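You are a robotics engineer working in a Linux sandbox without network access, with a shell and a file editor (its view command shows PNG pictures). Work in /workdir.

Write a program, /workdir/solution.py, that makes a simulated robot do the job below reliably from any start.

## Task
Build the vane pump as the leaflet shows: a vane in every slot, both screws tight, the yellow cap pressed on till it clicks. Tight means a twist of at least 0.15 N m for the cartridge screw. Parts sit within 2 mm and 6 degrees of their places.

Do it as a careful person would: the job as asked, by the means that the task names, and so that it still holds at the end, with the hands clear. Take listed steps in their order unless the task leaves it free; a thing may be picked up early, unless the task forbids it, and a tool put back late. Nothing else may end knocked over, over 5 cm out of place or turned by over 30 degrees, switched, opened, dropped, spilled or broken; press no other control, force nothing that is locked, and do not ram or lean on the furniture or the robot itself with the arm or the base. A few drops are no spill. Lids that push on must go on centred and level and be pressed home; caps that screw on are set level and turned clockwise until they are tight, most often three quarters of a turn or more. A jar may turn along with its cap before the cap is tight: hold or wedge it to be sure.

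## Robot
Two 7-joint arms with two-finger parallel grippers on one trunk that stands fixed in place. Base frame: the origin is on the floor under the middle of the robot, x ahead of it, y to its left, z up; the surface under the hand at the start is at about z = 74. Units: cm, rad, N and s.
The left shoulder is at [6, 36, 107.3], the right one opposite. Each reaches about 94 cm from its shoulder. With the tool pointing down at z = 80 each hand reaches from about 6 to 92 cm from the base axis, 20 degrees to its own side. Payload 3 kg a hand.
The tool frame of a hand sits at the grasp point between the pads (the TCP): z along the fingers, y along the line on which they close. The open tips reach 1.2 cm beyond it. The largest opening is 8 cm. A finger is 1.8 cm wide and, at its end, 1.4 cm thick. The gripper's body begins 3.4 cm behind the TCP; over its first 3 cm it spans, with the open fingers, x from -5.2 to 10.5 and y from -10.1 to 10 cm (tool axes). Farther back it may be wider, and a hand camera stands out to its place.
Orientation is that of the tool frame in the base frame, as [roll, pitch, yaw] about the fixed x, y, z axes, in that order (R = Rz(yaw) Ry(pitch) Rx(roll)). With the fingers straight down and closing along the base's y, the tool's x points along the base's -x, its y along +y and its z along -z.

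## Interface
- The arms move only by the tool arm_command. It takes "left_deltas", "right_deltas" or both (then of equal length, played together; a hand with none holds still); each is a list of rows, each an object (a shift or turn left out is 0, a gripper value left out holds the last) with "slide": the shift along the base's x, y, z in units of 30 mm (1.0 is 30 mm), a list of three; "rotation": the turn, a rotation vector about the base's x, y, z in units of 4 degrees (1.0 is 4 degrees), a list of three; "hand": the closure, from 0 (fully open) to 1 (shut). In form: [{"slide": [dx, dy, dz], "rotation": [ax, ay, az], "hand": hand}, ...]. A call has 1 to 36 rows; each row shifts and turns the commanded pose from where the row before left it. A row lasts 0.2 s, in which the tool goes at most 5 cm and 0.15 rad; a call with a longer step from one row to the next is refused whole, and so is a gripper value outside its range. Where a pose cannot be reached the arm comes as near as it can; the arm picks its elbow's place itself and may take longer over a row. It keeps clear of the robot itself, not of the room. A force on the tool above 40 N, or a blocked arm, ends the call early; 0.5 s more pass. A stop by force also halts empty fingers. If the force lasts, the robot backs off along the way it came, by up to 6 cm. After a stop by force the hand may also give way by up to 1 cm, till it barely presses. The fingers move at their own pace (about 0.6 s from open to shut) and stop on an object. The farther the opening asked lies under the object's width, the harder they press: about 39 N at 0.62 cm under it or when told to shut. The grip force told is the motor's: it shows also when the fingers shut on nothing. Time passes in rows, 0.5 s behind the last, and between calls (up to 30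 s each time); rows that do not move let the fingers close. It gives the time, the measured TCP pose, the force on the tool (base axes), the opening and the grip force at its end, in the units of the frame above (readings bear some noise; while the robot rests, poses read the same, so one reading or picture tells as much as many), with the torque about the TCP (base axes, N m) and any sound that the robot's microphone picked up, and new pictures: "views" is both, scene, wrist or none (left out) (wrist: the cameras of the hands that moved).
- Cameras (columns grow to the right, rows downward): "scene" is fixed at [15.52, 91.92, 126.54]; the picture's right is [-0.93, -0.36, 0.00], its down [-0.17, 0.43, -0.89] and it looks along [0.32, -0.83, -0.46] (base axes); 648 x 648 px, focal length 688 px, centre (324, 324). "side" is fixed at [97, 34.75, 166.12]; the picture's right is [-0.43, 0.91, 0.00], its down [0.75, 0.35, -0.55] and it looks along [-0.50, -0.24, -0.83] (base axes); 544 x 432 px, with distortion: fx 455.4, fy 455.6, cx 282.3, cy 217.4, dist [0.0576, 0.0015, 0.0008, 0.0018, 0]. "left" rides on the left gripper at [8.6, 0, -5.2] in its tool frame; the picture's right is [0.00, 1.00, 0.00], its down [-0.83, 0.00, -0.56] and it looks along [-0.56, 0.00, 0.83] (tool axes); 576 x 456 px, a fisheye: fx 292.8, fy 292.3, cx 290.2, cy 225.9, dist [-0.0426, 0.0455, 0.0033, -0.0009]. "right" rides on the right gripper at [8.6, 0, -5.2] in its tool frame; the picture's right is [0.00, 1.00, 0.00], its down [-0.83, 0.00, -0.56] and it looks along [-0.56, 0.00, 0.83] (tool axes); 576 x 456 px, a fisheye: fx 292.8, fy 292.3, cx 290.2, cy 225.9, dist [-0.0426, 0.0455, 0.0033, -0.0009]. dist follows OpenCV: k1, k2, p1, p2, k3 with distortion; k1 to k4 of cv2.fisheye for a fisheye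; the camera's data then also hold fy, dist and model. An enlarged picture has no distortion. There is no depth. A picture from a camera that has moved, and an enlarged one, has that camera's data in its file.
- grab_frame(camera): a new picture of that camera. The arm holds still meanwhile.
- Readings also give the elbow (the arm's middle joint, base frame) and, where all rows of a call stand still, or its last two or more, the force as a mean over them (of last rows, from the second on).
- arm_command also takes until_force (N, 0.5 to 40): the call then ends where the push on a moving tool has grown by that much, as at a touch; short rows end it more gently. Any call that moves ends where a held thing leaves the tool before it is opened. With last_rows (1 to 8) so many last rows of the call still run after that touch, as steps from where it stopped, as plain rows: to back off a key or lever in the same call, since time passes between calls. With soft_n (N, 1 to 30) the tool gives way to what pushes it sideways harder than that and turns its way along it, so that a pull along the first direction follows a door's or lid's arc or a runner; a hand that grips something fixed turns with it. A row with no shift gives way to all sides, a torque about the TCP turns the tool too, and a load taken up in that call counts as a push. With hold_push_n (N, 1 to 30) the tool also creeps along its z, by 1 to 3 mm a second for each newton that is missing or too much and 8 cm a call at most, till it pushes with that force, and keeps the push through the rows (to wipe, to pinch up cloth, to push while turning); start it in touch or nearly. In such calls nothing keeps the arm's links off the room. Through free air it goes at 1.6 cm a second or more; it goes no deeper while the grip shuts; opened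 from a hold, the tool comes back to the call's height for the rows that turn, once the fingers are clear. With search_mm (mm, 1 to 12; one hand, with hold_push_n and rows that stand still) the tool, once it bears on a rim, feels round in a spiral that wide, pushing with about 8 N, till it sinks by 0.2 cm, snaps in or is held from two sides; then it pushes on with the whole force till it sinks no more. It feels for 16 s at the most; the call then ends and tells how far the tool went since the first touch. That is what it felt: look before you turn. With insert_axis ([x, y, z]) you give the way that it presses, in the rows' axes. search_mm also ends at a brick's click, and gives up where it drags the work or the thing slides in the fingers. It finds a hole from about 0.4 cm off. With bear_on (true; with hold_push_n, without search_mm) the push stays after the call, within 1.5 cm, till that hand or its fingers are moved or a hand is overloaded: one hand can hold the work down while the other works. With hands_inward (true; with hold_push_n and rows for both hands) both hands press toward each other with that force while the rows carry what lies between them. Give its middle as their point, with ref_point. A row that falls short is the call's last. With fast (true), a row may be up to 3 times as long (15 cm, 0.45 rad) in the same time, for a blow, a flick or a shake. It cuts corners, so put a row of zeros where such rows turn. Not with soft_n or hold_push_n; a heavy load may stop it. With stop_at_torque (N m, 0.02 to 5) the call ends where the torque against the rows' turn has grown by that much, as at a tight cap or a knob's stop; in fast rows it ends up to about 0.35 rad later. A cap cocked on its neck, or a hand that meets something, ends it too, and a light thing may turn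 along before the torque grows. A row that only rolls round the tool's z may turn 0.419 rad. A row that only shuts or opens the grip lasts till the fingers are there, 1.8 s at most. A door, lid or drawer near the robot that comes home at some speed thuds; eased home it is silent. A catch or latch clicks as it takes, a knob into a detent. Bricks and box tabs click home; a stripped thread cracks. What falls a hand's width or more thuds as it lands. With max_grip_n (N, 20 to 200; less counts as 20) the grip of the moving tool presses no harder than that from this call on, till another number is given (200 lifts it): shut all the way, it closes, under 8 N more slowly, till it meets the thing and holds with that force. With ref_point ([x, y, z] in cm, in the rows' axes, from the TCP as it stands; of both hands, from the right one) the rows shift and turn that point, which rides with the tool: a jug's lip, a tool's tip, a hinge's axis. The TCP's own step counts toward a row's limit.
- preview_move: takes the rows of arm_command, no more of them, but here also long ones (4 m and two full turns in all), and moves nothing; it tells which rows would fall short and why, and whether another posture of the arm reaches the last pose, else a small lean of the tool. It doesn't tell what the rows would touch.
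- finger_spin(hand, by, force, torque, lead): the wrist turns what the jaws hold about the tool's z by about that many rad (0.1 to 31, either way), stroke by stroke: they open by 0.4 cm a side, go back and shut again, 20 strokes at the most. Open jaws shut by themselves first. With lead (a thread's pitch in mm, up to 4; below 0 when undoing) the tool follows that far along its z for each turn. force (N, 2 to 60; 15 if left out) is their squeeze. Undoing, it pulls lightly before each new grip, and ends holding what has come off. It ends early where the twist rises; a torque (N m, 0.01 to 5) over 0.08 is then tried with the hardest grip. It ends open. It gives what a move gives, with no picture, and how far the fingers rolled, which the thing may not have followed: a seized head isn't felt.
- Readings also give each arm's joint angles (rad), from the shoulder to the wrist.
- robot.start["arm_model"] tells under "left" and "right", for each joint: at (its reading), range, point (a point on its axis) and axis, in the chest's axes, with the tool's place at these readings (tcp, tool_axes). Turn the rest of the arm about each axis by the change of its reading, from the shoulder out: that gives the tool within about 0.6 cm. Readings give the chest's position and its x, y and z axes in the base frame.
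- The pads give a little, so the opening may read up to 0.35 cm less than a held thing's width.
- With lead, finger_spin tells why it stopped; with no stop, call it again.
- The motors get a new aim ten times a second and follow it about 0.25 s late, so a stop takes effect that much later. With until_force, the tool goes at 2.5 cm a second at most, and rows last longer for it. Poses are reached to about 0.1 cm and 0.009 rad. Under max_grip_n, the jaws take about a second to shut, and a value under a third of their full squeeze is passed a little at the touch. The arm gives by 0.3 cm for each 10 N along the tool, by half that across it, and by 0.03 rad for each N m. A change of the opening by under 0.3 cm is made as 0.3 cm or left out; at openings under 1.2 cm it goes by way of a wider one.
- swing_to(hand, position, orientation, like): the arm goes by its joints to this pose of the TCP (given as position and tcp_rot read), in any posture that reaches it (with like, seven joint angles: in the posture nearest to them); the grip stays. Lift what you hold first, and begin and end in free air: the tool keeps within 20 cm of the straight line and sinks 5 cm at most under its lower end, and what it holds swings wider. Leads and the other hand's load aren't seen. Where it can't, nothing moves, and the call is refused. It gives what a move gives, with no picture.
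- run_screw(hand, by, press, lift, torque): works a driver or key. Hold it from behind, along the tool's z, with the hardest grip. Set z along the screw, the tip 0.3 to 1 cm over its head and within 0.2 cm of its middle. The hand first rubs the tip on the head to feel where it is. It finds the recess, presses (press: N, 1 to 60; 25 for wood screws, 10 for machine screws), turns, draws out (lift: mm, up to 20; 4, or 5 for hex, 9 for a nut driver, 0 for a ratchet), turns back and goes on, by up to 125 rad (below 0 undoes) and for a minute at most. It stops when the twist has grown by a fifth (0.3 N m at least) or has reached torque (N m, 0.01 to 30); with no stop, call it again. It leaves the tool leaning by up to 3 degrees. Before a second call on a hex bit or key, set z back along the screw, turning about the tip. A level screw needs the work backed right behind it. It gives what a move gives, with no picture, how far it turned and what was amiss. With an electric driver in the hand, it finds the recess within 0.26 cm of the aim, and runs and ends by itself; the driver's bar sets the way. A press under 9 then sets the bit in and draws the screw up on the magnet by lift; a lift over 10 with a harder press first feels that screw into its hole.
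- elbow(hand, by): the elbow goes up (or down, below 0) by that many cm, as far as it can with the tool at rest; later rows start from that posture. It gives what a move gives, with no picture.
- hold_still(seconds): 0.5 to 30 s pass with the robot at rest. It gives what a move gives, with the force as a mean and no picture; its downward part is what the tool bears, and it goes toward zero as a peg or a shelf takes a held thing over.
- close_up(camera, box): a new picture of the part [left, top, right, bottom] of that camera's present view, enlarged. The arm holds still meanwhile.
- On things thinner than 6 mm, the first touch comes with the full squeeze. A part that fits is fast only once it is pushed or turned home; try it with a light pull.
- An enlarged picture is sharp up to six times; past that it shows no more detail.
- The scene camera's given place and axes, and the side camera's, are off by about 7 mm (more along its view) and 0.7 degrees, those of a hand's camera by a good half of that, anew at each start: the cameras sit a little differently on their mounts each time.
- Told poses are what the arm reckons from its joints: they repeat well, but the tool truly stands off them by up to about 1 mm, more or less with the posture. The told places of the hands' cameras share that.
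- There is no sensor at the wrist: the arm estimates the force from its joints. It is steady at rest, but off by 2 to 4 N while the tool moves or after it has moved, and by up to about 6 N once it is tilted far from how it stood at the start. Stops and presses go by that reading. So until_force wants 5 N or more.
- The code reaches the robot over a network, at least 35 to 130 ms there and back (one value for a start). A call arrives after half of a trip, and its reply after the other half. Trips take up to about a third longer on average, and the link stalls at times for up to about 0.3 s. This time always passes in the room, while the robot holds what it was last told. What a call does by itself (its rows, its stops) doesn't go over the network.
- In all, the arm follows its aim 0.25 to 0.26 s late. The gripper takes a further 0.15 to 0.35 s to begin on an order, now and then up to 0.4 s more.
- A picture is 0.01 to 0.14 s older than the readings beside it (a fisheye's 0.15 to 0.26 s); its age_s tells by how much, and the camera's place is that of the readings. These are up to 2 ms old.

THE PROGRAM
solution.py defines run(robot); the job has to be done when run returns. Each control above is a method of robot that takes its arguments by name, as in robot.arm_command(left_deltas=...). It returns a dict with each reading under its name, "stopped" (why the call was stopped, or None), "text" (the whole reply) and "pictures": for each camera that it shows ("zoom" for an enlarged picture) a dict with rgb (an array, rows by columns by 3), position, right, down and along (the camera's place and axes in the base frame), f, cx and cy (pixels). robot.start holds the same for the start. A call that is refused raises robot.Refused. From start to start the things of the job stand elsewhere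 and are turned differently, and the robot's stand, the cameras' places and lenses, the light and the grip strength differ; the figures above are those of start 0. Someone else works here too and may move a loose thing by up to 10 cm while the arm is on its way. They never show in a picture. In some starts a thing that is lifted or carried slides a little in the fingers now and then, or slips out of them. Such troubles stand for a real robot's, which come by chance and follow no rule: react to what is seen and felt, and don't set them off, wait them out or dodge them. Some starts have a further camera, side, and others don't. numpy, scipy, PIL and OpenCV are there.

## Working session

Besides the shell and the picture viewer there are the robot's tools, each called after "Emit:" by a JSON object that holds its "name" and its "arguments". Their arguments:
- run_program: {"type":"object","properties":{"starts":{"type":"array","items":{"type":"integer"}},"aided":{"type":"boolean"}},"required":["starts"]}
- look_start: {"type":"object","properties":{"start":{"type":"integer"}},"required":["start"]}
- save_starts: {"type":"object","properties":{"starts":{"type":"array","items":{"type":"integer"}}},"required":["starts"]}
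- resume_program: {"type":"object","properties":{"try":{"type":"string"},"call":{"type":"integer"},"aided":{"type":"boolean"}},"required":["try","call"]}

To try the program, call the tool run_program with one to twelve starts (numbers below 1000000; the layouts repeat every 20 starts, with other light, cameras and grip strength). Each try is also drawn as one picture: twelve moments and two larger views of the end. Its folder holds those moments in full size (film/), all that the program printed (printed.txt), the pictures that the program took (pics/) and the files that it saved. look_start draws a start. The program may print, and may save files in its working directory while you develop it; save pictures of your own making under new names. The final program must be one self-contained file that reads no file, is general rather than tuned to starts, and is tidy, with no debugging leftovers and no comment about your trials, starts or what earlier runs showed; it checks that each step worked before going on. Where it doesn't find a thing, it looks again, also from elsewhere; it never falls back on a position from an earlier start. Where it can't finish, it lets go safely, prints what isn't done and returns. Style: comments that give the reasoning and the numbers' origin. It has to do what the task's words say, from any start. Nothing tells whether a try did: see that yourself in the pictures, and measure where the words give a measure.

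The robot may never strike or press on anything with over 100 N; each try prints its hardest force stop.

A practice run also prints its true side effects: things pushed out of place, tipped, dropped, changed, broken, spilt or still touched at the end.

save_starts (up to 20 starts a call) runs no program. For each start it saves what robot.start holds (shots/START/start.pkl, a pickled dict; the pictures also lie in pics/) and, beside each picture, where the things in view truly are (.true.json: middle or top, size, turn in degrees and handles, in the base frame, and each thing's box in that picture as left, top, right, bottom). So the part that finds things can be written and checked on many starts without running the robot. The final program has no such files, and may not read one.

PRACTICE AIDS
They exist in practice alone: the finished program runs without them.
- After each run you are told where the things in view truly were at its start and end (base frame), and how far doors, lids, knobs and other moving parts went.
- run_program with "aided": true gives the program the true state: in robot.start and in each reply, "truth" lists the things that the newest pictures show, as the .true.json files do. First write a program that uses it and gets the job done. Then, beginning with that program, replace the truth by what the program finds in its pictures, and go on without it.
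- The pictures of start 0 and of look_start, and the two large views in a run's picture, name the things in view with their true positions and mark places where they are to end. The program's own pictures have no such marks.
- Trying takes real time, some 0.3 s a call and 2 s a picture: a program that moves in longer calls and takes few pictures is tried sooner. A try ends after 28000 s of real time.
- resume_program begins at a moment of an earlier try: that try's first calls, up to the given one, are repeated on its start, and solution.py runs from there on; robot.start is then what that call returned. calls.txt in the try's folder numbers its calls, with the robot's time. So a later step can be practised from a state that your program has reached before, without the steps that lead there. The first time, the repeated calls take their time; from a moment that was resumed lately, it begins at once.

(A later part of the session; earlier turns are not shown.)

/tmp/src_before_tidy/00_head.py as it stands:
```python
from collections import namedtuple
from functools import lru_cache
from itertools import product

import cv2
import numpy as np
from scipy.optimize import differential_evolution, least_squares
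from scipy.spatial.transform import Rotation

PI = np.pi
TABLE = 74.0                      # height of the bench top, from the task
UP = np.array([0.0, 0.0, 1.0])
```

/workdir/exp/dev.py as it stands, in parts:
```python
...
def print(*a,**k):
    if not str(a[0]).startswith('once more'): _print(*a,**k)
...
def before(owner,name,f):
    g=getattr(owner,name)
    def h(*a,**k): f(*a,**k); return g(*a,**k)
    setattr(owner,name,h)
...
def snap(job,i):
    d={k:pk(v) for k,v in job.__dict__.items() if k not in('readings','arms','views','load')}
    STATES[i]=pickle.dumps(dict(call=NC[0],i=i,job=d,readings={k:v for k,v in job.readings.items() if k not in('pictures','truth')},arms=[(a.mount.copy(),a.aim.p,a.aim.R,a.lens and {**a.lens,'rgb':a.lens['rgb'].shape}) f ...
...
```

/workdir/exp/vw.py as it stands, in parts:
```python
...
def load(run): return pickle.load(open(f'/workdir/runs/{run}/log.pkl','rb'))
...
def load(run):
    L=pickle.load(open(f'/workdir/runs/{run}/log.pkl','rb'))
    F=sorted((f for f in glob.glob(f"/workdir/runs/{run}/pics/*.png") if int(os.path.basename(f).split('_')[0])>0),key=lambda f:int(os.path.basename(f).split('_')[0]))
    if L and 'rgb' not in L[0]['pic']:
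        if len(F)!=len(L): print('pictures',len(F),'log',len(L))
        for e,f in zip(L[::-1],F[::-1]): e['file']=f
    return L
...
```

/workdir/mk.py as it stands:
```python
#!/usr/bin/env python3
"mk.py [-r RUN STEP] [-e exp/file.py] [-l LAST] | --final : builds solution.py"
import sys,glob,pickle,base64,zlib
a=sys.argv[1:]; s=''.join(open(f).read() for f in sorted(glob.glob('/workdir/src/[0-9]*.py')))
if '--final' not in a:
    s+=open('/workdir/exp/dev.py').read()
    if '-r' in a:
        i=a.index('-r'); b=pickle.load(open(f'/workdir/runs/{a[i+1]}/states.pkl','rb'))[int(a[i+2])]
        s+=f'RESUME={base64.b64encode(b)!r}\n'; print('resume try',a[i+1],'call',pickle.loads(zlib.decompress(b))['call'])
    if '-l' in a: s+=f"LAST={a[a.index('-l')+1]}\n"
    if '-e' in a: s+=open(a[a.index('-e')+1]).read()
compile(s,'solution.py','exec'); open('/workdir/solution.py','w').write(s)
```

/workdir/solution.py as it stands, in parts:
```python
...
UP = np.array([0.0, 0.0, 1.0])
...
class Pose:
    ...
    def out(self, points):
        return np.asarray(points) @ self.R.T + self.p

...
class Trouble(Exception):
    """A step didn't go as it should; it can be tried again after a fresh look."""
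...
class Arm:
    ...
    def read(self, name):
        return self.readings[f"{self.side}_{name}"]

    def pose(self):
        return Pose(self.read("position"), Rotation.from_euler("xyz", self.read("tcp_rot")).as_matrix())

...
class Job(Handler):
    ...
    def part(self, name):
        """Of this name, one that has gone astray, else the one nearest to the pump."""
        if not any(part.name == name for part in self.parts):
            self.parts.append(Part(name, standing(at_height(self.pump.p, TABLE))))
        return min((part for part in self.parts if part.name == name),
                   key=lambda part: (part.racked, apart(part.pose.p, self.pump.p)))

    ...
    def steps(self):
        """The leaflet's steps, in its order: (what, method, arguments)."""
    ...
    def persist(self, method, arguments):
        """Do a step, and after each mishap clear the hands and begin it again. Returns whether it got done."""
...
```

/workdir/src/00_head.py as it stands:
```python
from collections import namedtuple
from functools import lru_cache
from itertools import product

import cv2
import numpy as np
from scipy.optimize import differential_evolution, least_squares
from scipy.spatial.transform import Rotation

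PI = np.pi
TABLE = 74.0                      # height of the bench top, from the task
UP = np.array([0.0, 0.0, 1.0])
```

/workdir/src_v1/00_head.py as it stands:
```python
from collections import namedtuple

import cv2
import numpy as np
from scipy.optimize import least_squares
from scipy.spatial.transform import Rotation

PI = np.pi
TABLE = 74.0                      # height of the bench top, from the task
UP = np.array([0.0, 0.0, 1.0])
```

```bash
cd /workdir && cat src/30_view.py src/40_survey.py
```

```text
# ---------------------------------------------------------------- seeing

# Where a hand's camera nominally sits, in tool axes (from the task). Its true mount is off by a
# few mm and is measured at each start: six numbers, a shift and a turn.
CAMERA = Pose([8.6, 0, -5.2], turn([0, -np.arcsin(0.5624), 0]) @ about_z(PI / 2))
TIP = 1.2                         # the fingers reach this far beyond the TCP


def pixels(lens, rays):
    """Where rays (camera axes) fall in a picture, be it a fisheye's or an enlarged one."""
    if lens.get("model") == "fisheye":
        r = np.hypot(rays[..., 0], rays[..., 1]) + 1e-9
        t = np.minimum(np.arctan2(r, rays[..., 2]), 1.3)
        scale = t * np.polyval([*lens["dist"][::-1], 1], t * t) / r
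    else:
        scale = 1 / np.maximum(rays[..., 2], 1e-3)
    focal = [lens["f"], lens.get("fy", lens["f"])]
    return rays[..., :2] * scale[..., None] * focal + [lens["cx"] - 0.5, lens["cy"] - 0.5]


def ramp(x, low, high):
    return np.clip((x - low) / (high - low), 0, 1)


def colours(rgb):
    """How far each pixel is of each colour, 0 to 1. Log ratios of the channels, less those of the
    green bench in the same picture, don't depend on the light, the shade or the camera's cast."""
    log = np.log(cv2.GaussianBlur(rgb.astype(np.float32), (0, 0), 0.8) + 8)
    green, blue = log[..., 1] - log[..., 0], log[..., 2] - log[..., 1]
    sample = (green > 0.14) & (blue < 0.15) & (rgb[..., 1] > 50)
    if sample.any():
        green, blue = green - np.median(green[sample]), blue - np.median(blue[sample])
    around = np.log(cv2.medianBlur(np.ascontiguousarray(rgb[..., 1]), 41) + 8.0, dtype=np.float32)
    bluish, reddish = ramp(blue, 0.2, 0.35), ramp(-green, 0.45, 0.6)
    dark = ramp(around - log.max(axis=2), 0.45, 0.85) * (1 - bluish)
    yellowish, fiery = ramp(-blue, 0.1, 0.22), ramp(-green, 0.8, 0.9)
    pale = ramp(-green, 0.08, 0.15)
    return {"bench": (1 - pale) * (1 - yellowish) * (1 - ramp(blue, 0.08, 0.16)) * (1 - dark),
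            "grey": np.maximum(pale * (1 - yellowish) * (1 - reddish) * (1 - bluish), dark),
            "warm": yellowish * (1 - fiery), "orange": yellowish * fiery,
            "red": reddish * (1 - yellowish), "blue": bluish, "dark": dark}


class View:
    """A picture of a hand's camera, with the tool's pose at that moment."""

    def __init__(self, picture, tool, mount, opening):
        self.lens, self.tool, self.mount, self.opening = picture, tool, mount, opening
        self.rgb = picture["rgb"]
        # The square root evens out the grain between dark and bright parts.
        self.tone = cv2.GaussianBlur(np.sqrt(self.rgb.astype(np.float32) + 4), (0, 0), 1.0)
        self.colours = colours(self.rgb)
        # What is neither bench, rack nor pump body. Bare steel mirrors their colours in places.
        self.stuff = 1 - self.colours["bench"] - self.colours["blue"] - self.colours["red"]

    def camera(self):
        return self.tool * Pose(CAMERA.p + self.mount[:3], turn(self.mount[3:]) @ CAMERA.R)

    def project(self, points):
        return pixels(self.lens, self.camera().into(points))

    def shows(self, points):
        uv = self.project(points)
        return ((uv > 4) & (uv < np.array(self.rgb.shape[1::-1]) - 5)).all(axis=-1)

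    def sample(self, image, points):
        uv = self.project(points).astype(np.float32)
        return cv2.remap(image, uv[..., 0], uv[..., 1], cv2.INTER_LINEAR, borderMode=cv2.BORDER_REPLICATE)

    def in_fingers(self, points):
        x, y, z = np.moveaxis(self.tool.into(points), -1, 0)
        out = abs(y) - self.opening / 2
        flare = np.maximum(-z - 0.5, 0)
        return (abs(x) < 1.05) & (z < TIP + 0.1) & (out > 0.02) & (out < 1.5 + flare)

    def pixels_per_cm(self, point):
        return self.lens["f"] / np.linalg.norm(point - self.camera().p)


def flat_grid(centre, half, step):
    """Points of a level square; the first index runs along x, the second along y."""
    a = np.arange(-round(half / step), round(half / step) + 1) * step
    x, y = np.meshgrid(a, a, indexing="ij")
    return np.asarray(centre) + np.stack([x, y, 0 * x], axis=-1)


def edge_field(view, grid):
    """Edges on a level plane as (cos, sin) of their doubled direction: bright on dark counts as
    dark on bright, since the metal's shade changes with the view. Strong edges saturate at 1."""
    image = view.sample(view.tone, grid)
    gx, gy = cv2.Scharr(image, -1, 0, 1) / 32, cv2.Scharr(image, -1, 1, 0) / 32
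    field = np.dstack([(gy * gy - gx * gx).sum(axis=2), (-2 * gx * gy).sum(axis=2)])
    field *= (view.shows(grid) / ((gx * gx + gy * gy).sum(axis=2) + 0.04))[..., None]
    return cv2.GaussianBlur(field.astype(np.float32), (0, 0), 1.0)


def search(view, shape, guess, span, turns=(0.0,), count=3):
    """The best few poses within `span` cm of the guess, over the given turns about the vertical.
    Edges alone would take a shadow and a highlight for a pin, so its colour counts as well."""
    eye = view.camera().p
    edges = shape.seen(view, guess)
    if len(edges) < 8:
        return []
    plane = np.median(guess.out(edges[:, :3])[:, 2])
    pivot = guess.out(np.mean([edge[:, 2].mean() for edge in shape.edges]) * UP)
    centre = eye + (pivot - eye) * (plane - eye[2]) / (pivot[2] - eye[2])

    def flatten(points):
        return (eye + (points - eye) * ((plane - eye[2]) / (points[:, 2:] - eye[2])) - centre)[:, :2]

    reach = 1.15 * np.linalg.norm(flatten(guess.out(edges[:, :3])), axis=1).max() + 0.4
    step = np.clip(reach / 70, 0.035, 0.08)
    half = int(reach / step)
    grid = flat_grid(centre, (half + int(span / step)) * step, step)
    field, found = np.dstack([edge_field(view, grid), view.sample(view.stuff, grid)]), []
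    for angle in turns:
        pose = Pose(pivot + about_z(angle) @ (guess.p - pivot), about_z(angle) @ guess.R)
        world = placed(shape.seen(view, pose) if angle else edges, pose)
        if len(world) < 8:
            continue
        at = flatten(world[:, :3])
        along = flatten(world[:, :3] + 0.01 * world[:, 3:]) - at
        doubled = 2 * np.arctan2(along[:, 1], along[:, 0])
        cell = np.clip(np.rint(at / step).astype(np.int32) + half, 0, 2 * half)
        lines, inside = np.zeros((2 * half + 1, 2 * half + 1, 2)), np.zeros((2 * half + 1, 2 * half + 1))
        np.add.at(lines, tuple(cell.T), np.stack([np.cos(doubled), np.sin(doubled)], axis=1))
        cv2.fillConvexPoly(inside, cv2.convexHull(cell[:, ::-1].copy()), 1)
        border = cv2.dilate(inside, np.ones((9, 9))) - inside
        template = np.dstack([lines / max(len(world), len(edges)), (inside / inside.sum() - border / border.sum()) / 2])
        score = cv2.matchTemplate(field, template.astype(np.float32), cv2.TM_CCORR)
        best = np.unravel_index(score.argmax(), score.shape)
        shift = (np.array(best) - len(score) // 2) * step
        found.append((score.max(), angle, Pose(pose.p + [*shift, 0], pose.R)))
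    kept = []
    for score, angle, pose in sorted(found, key=lambda item: -item[0]):
        if len(kept) < count and all(abs(angle - other) > 0.2 for other, _ in kept):
            kept.append((angle, pose))
    return [pose for _, pose in kept]


def nearest_edges(view, edges, window):
    """For each model point, the picture's edge across it within `window` pixels:
    its pixel, the direction across, and a weight that is 0 where there is none."""
    uv = view.project(edges[:, :3])
    along = view.project(edges[:, :3] + 0.01 * edges[:, 3:]) - uv
    along /= np.linalg.norm(along, axis=1, keepdims=True) + 1e-12
    across = along[:, ::-1] * [1, -1]
    steps = np.arange(-window - 1, window + 1.1, 0.5)
    profile = 0
    for aside in (-2, 0, 2):
        at = (uv[:, None] + steps[:, None] * across[:, None] + aside * along[:, None]).astype(np.float32)
        profile += cv2.remap(view.tone, at[..., 0], at[..., 1], cv2.INTER_LINEAR,
                             borderMode=cv2.BORDER_REPLICATE) / 3
    slope, steps = np.linalg.norm(profile[:, 2:] - profile[:, :-2], axis=2), steps[1:-1]
    peak = (slope[:, 1:-1] >= slope[:, :-2]) & (slope[:, 1:-1] > slope[:, 2:])
    merit = peak * np.minimum(slope[:, 1:-1], 0.6) * np.exp(-0.5 * (steps[1:-1] / (0.6 * window)) ** 2)
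    rows, best = np.arange(len(uv)), merit.argmax(axis=1) + 1
    before, top, after = (slope[rows, best + k] for k in (-1, 0, 1))
    offset = steps[best] + 0.25 * (before - after) / np.minimum(before - 2 * top + after, -1e-9)
    weight = (merit.max(axis=1) > 0) * (top > 0.15) * np.minimum(top / 0.6, 1)
    return uv + np.where(weight > 0, offset, 0)[:, None] * across, across, weight


def agreement(view, shape, pose):
    """The share of the shape's edges that the picture shows within 0.35 mm of their places."""
    edges = shape.seen(view, pose)
    if len(edges) < 8:
        return 0.0
    edges, scale = placed(edges, pose), view.pixels_per_cm(pose.p)
    at, across, weight = nearest_edges(view, edges, max(3, 0.1 * scale))
    miss = abs(((view.project(edges[:, :3]) - at) * across).sum(axis=1))
    return float(np.mean(np.minimum(2 * weight, 1) * (miss < max(1.0, 0.035 * scale))))


def refine(view, shape, pose, spread, axes=np.eye(3), windows=(0.14, 0.08, 0.04)):
    """Pull the shape onto the picture's edges. `spread` is how far it may be off: three shifts
    and three turns along `axes`, 0 for what is known."""
    spread, scale = np.array(spread, float), view.pixels_per_cm(pose.p)
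    free, x = spread > 0, np.zeros(np.count_nonzero(spread))

    def moved(x):
        change = np.zeros(6)
        change[free] = x * spread[free]
        return Pose(pose.p + axes @ change[:3], turn(axes @ change[3:]) @ pose.R)

    for window in windows:
        edges = shape.seen(view, moved(x))
        if len(edges) < 8:
            break
        window = max(2.0, window * scale)
        at, across, weight = nearest_edges(view, placed(edges, moved(x)), window)

        def misses(x):
            miss = ((view.project(moved(x).out(edges[:, :3])) - at) * across).sum(axis=1)
            return np.concatenate([miss * weight, x])

        x = least_squares(misses, x, loss="cauchy", f_scale=max(window / 4, 0.6), max_nfev=6).x
    return moved(x)


def locate(view, shape, guess, span, swing=None, rise=0.0):
    """The pose and agreement of a part within `span` of the guess, turned by up to `swing` from it
    (any way if left out). It is at the guess's height, or with `rise` about that much off it."""
    period = shape.period if abs(guess.R[2, 2]) > 0.9 else 2 * PI
    swing = period / 2 if swing is None else swing
    turns = np.arange(-int(swing / 0.05), int(swing / 0.05) + 1) * 0.05
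    spread = [0.5, 0.5, rise, rise / 30, rise / 30, 0.2 if period else 0]
    windows = (0.25, 0.2, 0.14, 0.08, 0.04) if rise else (0.14, 0.08, 0.04)
    poses = [refine(view, shape, pose, spread, windows=windows) for pose in search(view, shape, guess, span, turns)]
    return max([(pose, agreement(view, shape, pose)) for pose in poses] + [(guess, 0.0)], key=lambda item: item[1])


def height_of(view, shape, pose, heights):
    """Which of these heights over `pose` the part has, and its agreement there. Seen aslant, a
    small part that is higher looks like one that is nearer, so its place has to be known."""
    merits = [agreement(view, shape, refine(view, shape, pose.raised(height), [0.03, 0.03, 0, 0, 0, 0],
                                            windows=(0.06, 0.04))) for height in heights]
    smooth = np.convolve(np.pad(merits, 1, "edge"), [0.3, 0.4, 0.3], "valid")
    best = int(np.argmax(smooth - 0.1 * np.abs(heights)))
    return float(heights[best]), merits[best]


def fit_mount(views, shape, poses):
    """The camera mount under which all views of one part on the bench agree on its pose.
    Sets the mount that the views share; returns the part's pose and the least agreement."""
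    mount = views[0].mount
    middle = np.mean([pose.p for pose in poses], axis=0)
    x = np.concatenate([mount, middle[:2], [poses[0].yaw]])
    spread = np.array([0.4] * 3 + [0.008] * 3 + [9, 9, 9])         # the task's mounting errors
    for window in (3, 4, 3):
        seen = [shape.seen(view, pose) for view, pose in zip(views, poses)]
        found = [nearest_edges(view, placed(edges, pose), window)
                 for view, edges, pose in zip(views, seen, poses)]

        def misses(x):
            mount[:] = x[:6]
            pose = standing([x[6], x[7], TABLE], x[8])
            rows = [((view.project(pose.out(edges[:, :3])) - at) * across).sum(axis=1) * weight
                    for view, edges, (at, across, weight) in zip(views, seen, found)]
            return np.concatenate(rows + [x[:6] / spread[:6]])

        x = least_squares(misses, x, loss="soft_l1", x_scale=spread, max_nfev=20).x
        mount[:] = x[:6]
        pose = standing([x[6], x[7], TABLE], x[8])
        poses = [refine(view, shape, pose, [0.5, 0.5, 0, 0, 0, 0.2]) for view in views]
    return pose, max(apart(pose.p, other.p) for other in poses)


# ---------------------------------------------------------------- finding things on the bench

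CELL = 0.25                       # cm per cell of the maps; a screw is three cells wide

# kind: colour, height at which it shows, core (half length, half width), distances from the core
# (where the colour begins, where it ends, where it is surely over) and the share that it fills.
SPOTS = {
    "body": ("red", 1.5, (0, 0), (0, 7.5, 9.0), 0.2),
    "rack": ("blue", 1.5, (9.0, 0), (0, 0.8, 2.2), 0.8),
    "key": ("orange", 10.0, (2.6, 0), (0, 0.6, 1.5), 1),
    "plate": ("warm", 0.8, (0, 0), (1.5, 4.0, 5.0), 0.85),
    "ring": ("grey", 1.7, (0, 0), (3.2, 4.2, 5.3), 0.95),
    "rotor": ("grey", 1.5, (0, 0), (1.0, 2.4, 3.5), 0.95),
    "cap": ("warm", 1.0, (0, 0), (0, 1.9, 2.8), 1),
    "bush": ("warm", 1.7, (0, 0), (0.5, 1.2, 1.9), 0.85),
    "screw": ("dark", 0.5, (1.9, 0), (0, 0.3, 1.0), 1),
}


def disc(radius):
    return cv2.getStructuringElement(cv2.MORPH_ELLIPSE, (2 * int(radius / CELL) + 1,) * 2)


def in_sight(view, points):
    """The fingers show beyond 45 degrees from the tool's axis, and the fisheye's corners are black."""
    ray = view.tool.into(points) - CAMERA.p
    ahead = view.camera().into(points)
    return (view.shows(points) & (ray[..., 0] > -ray[..., 2])
            & (ahead[..., 2] > 0.55 * np.linalg.norm(ahead, axis=-1)))


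def core_distance(half, core, angle):
    a = np.arange(-half, half + 1) * CELL
    x, y = np.meshgrid(a, a, indexing="ij")
    u, v = x * np.cos(angle) + y * np.sin(angle), y * np.cos(angle) - x * np.sin(angle)
    return np.hypot(np.maximum(abs(u) - core[0], 0), np.maximum(abs(v) - core[1], 0))


def mean_over(image, mask):
    return cv2.filter2D(image, -1, (mask / mask.sum()).astype(np.float32), borderType=cv2.BORDER_CONSTANT)


Spot = namedtuple("Spot", "kind score length pose")


def spots(view, kinds):
    """Whatever in a wide picture has the colour and the outline of a kind."""
    maps, eye, found = view.colours, view.camera().p, []
    height = eye[2] - TABLE
    ground = flat_grid(at_height(eye, TABLE), min(34, 1.2 * height), CELL)
    # Floor and leaflet (with its drawings of the same parts) are wider than any part: 14 cm tells.
    other = (view.sample(maps["bench"], ground) < 0.5) | ~in_sight(view, ground)
    wide = cv2.morphologyEx(other.astype(np.uint8), cv2.MORPH_OPEN, disc(7))
    for kind in kinds:
        colour, z, core, (start, end, over), fill = SPOTS[kind]
        grid = ground + z * UP
        below = (ground[..., :2] - eye[:2]) * height / (height - z) / CELL + len(ground) // 2
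        clear = 1 - cv2.remap(wide, *below[..., ::-1].astype(np.float32).transpose(2, 0, 1),
                              cv2.INTER_NEAREST, borderValue=1)
        image = (view.sample(maps[colour], grid) * clear).astype(np.float32)
        rival = image
        if colour in ("grey", "warm", "dark"):      # shadows and rims of other things look alike
            rival = np.maximum(image, (1 - view.sample(maps["bench"] + maps["blue"], grid)) * (0.3 + 0.7 * clear))
        half = int((core[0] + over + 1) / CELL)
        angles = np.arange(0, PI, 0.7 / core[0]) if core[0] else [0.0]
        scores = []
        for angle in angles:
            d = core_distance(half, core, angle)
            beside = mean_over(rival, (d > over) & (d < over + 0.8))
            if start > 2:
                beside += mean_over(image, d < start - 1.5)
            scores.append(mean_over(image, (d >= start) & (d <= end)) / fill - beside)
        score = np.max(scores, axis=0)
        for i, j in np.argwhere((score == cv2.dilate(score, disc(2))) & (score > 0.45)):
            if min(i, j) < half or max(i, j) >= len(score) - half:
                continue
            # The colour's middle and long axis are finer than the steps of the search.
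            d = core_distance(half, core, angles[int(np.argmax([s[i, j] for s in scores]))])
            window = (slice(i - half, i + half + 1), slice(j - half, j + half + 1))
            if not in_sight(view, grid[window][d < over]).all():
                continue
            points, weights = grid[window][d < over][:, :2], image[window][d < over]
            middle = np.average(points, axis=0, weights=weights)
            sizes, axes = np.linalg.eigh(np.cov(points.T, aweights=weights))
            slant = apart(middle, eye) / height
            found.append(Spot(kind, min(score[i, j], 1) - 0.3 * slant ** 2, np.sqrt(12 * sizes[1]),
                              standing(at_height(middle, TABLE), np.arctan2(axes[1, 1], axes[0, 1]))))
    return found


MAP = flat_grid((60, 0, TABLE), 95, CELL)[200:-200]            # x from 15 to 105, y to 95 each way


def bench_map(views):
    """Where any view shows the bare bench, and where the views show something else."""
    bench, seen = np.zeros((2, *MAP.shape[:2]), bool)
    for view in views:
        sight = in_sight(view, MAP)
        bench |= sight & (view.sample(view.colours["bench"], MAP) > 0.5)
        seen |= sight
    return bench, seen & ~bench


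# From the bench's near edge on. The work lies in its front 45 cm; boxes and bins begin at 60.
WORK_DEEP, BACK = 52, 58
BENCH_WIDE = 150


def work_area(bench):
    """The x of the bench's near edge, and a map of the bench top on which the work lies."""
    x, y = MAP[..., 0], MAP[..., 1]
    middle = y[0, np.argmax(np.convolve(bench.sum(axis=0), np.ones(int(BENCH_WIDE / CELL)), "same"))]
    between = abs(y - middle) < BENCH_WIDE / 2 - 1
    edge = x[np.argmax(bench[:, between[0]].mean(axis=1) > 0.4), 0]
    top = cv2.morphologyEx((bench & (x >= edge)).astype(np.uint8), cv2.MORPH_CLOSE, disc(8))
    return edge, (top > 0) & between & (x < edge + WORK_DEEP)


def on_map(mask, points):
    cells = np.rint((np.asarray(points)[..., :2] - MAP[0, 0, :2]) / CELL).astype(int)
    return mask[tuple(np.moveaxis(np.clip(cells, 0, np.array(mask.shape) - 1), -1, 0))]


LEAFLET_WIDE, LEAFLET_DEEP, LEAFLET_TALL = 42.6, 14.6, 26.7


def find_leaflet(bench, other):
    """The middle of the leaflet's lower edge, x pointing away from the robot; None if none stands near."""
    wide = cv2.morphologyEx((~bench).astype(np.uint8), cv2.MORPH_OPEN, disc(7))
    image = (other * cv2.dilate(wide, disc(3)) - 1.0 * bench)[::2, ::2].astype(np.float32)
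    a = np.arange(-54, 55) * 2 * CELL
    x, y = np.meshgrid(a, a, indexing="ij")
    best = (1.2, None)
    for angle in np.radians(np.arange(-44, 45, 2)):
        u, v = x * np.cos(angle) + y * np.sin(angle), abs(y * np.cos(angle) - x * np.sin(angle))
        board = (u > 0) & (u < 2) & (v < LEAFLET_WIDE / 2)
        before = (abs(u) < 2) & (v < LEAFLET_WIDE / 2 + 3) & ~board
        score = mean_over(image, board) - mean_over(image, before)
        if score.max() > best[0]:
            i, j = np.unravel_index(score.argmax(), score.shape)
            best = (score.max(), standing(MAP[2 * i, 2 * j], angle))
    return best[1]


def footprint(spot):
    """Points along a spot's core, and how far from them no other thing can have its middle."""
    _, _, core, (_, end, _), _ = SPOTS[spot.kind]
    return spot.pose.out(np.linspace(-core[0], core[0], 9)[:, None] * [1, 0, 0]), end + 0.6


def sort_out(found, wanted):
    """The best spots of each kind, as many as wanted. Large kinds choose first, for their rims
    and shadows look like small ones."""
    chosen, taken = [], []
    for kind in SPOTS:
        mine = []
        for spot in sorted((s for s in found if s.kind == kind), key=lambda s: -s.score):
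            free = all(min(apart(spot.pose.p, p) for p in points) > reach for points, reach in taken)
            if len(mine) < wanted.get(kind, 0) and (free or kind == "key"):
                mine.append(spot)
                taken += [footprint(spot)] if kind != "key" else []
        chosen += mine
    return chosen
```

```bash
cd /workdir && python3 - <<'E'
s=open('src/00_head.py').read()
doc='''"""Builds the vane pump in the leaflet's order: two pins, ring, rotor, ten vanes, plate, bush,
two screws, which are then tightened with the key, and last the cap.

All seeing is done with the hands' cameras. Wide pictures find the things by colour and outline;
enlarged ones give each part's pose by a fit of its edges. The parts fit within about a millimetre,
so each camera's mount is measured first, and the pump is measured again just before each part goes in.

One hand works at a time while the other waits aside. A step is: look at the part, take it, see how
it sits in the fingers, lower it by feel, let go, and see that it shows in its seat. A check that
fails raises Trouble. The step then begins anew from what the cameras show: a part that was moved
or has fallen is looked for, stood up if need be, and taken again.

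Units are cm, rad and N, in the robot's base frame.
"""
'''
open('src/00_head.py','w').write(doc+s)
E
./mk.py --final && awk 'length>120{print FILENAME":"FNR": "$0}' solution.py; python3 -m pyflakes solution.py 2>&1 | head; python3 -m pycodestyle --max-line-length=120 solution.py 2>&1 | head; grep -n -B3 -A2 '^# ------------' solution.py | head -80; wc solution.py
```

```text
python3.13: No module named pyflakes
python3.13: No module named pycodestyle
26-UP = np.array([0.0, 0.0, 1.0])
27-
28-
29:# ---------------------------------------------------------------- geometry
30-
31-def turn(vector):
--
105-    return np.stack(np.meshgrid(*(np.linspace(*ends, n) for ends, n in zip((x, y, z), counts))), -1).reshape(-1, 3)
106-
107-
108:# ---------------------------------------------------------------- the parts' shapes
109-# Sizes are in cm, measured on enlarged pictures of the parts. A part's frame has its origin in
110-# the middle of its foot, z up and x along the long axis of the pump's flange. An edge is a row
--
258-PUMP_CLOSED = Shape([arc(4.39, DECK, 48)] + bolt_holes(DECK, 0.479, 0.479)[:2], [(2.14, DECK, 8.7)], period=PI)
259-
260-
261:# ---------------------------------------------------------------- seeing
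262-
263-# Where a hand's camera nominally sits, in tool axes (from the task). Its true mount is off by a
--
506-    return pose, max(apart(pose.p, other.p) for other in poses)
507-
508-
509:# ---------------------------------------------------------------- finding things on the bench
510-
511-CELL = 0.25                       # cm per cell of the maps; a screw is three cells wide
--
671-    return chosen
672-
673-
674:# ---------------------------------------------------------------- an arm
675-
676-class Trouble(Exception):
--
832-        return self.view(reply["pictures"]["zoom"])
833-
834-
835:# ---------------------------------------------------------------- the parts and how to hold them
836-
837-# shape:  its edges when it stands free
--
1049-    return min(clearance(posts, fingers) - 0.05, (clearance(posts, hand) - 0.5) / 2)
1050-
1051-
1052:# ---------------------------------------------------------------- the bench and the two arms over it
1053-
1054-HIGH = TABLE + 39                 # over everything on the bench, the leaflet too
--
1288-        self.find_racked()
1289-
1290-
1291:# ---------------------------------------------------------------- looking for a part that isn't where it was
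1292-
1293-FINE = 0.125                      # cm per cell; a vane on its edge is three cells wide
--
1504-        raise Trouble("the pump is nowhere to be seen")
1505-
1506-
1507:# ---------------------------------------------------------------- taking things and setting them down
1508-
1509-TOUCH = 8                         # N; the arm's force reading is off by up to 4 N in a move
--
1824-            raise Trouble(f"there is no place to put the {part.name}")
1825-
1826-
1827:# ---------------------------------------------------------------- the job
1828-
1829-# before, after: how the pump looks before and after the part is put in
  2068  13871 106990 solution.py
```

```bash
cd /workdir && cp solution.py /tmp/solution_final_a.py && cat > exp/drop2.py <<'E'
# deliberate drops, to practise the recovery
DROP=dict(rng=None,plan=None,seen={},job=None)
def _take(j,p):
    if DROP['rng'] is None: DROP['rng']=np.random.default_rng(int(abs(j.pump.p[0]*1e4))+NC[0])
    r=DROP['rng']; n=DROP['seen'][id(p.part)]=DROP['seen'].get(id(p.part),0)+1; DROP['job']=j
    pr={'pin':.4,'vane':.6,'screw':.8}.get(p.part.name,.9)
    DROP['plan']=('lift' if r.random()<.2 else 'carry') if r.random()<(pr if n==1 else .1) else None
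before(Job,'take',_take)
_play=Arm.play
def play(a,rows,**k):
    j=DROP['job']; pl=DROP['plan']
    if pl and j.load and j.load.arm is a and len(rows)>=4 and (pl=='lift' or not k.get('until_force')):
        DROP['plan']=None; o=1-min(j.load.width+1.2,8)/8
        if pl=='lift': i=3
        else: i=int(DROP['rng'].integers(0,max(1,min(len(rows)-2,32))))
        rows=[dict(r) for r in rows[:i+3]]; rows[i]['hand']=o
        _play(a,rows+[{}]*(pl=='lift')); p=a.pose().p; r=_play(a,[{},{},{'hand':1}]); r=_play(a,[{'hand':1}])
        out('DROP',pl,j.load.part.name,p); a.readings['stopped']='dev drop'; return {**r,'stopped':'dev drop'}
    return _play(a,rows,**k)
Arm.play=play
TRIES=7
def EXPERIMENT(job):
    S=job.steps()
    for i in (0,1,2,3,4,5,15,16,17,18,20):
        st=S[i]; snap(job,i); out(f'=== step {i}',st[0],f"sim {job.readings['time_s']} real {time.time()-T0:.0f}")
        if not job.persist(*st[1:]):
            out('GAVE UP'); print('GAVE UP',i,st[0])
            if i in (0,3,4,15): break
    out('=== END',f"sim {job.readings['time_s']} real {time.time()-T0:.0f}")
E
./mk.py -e exp/drop2.py
```

```text
(no output)
```

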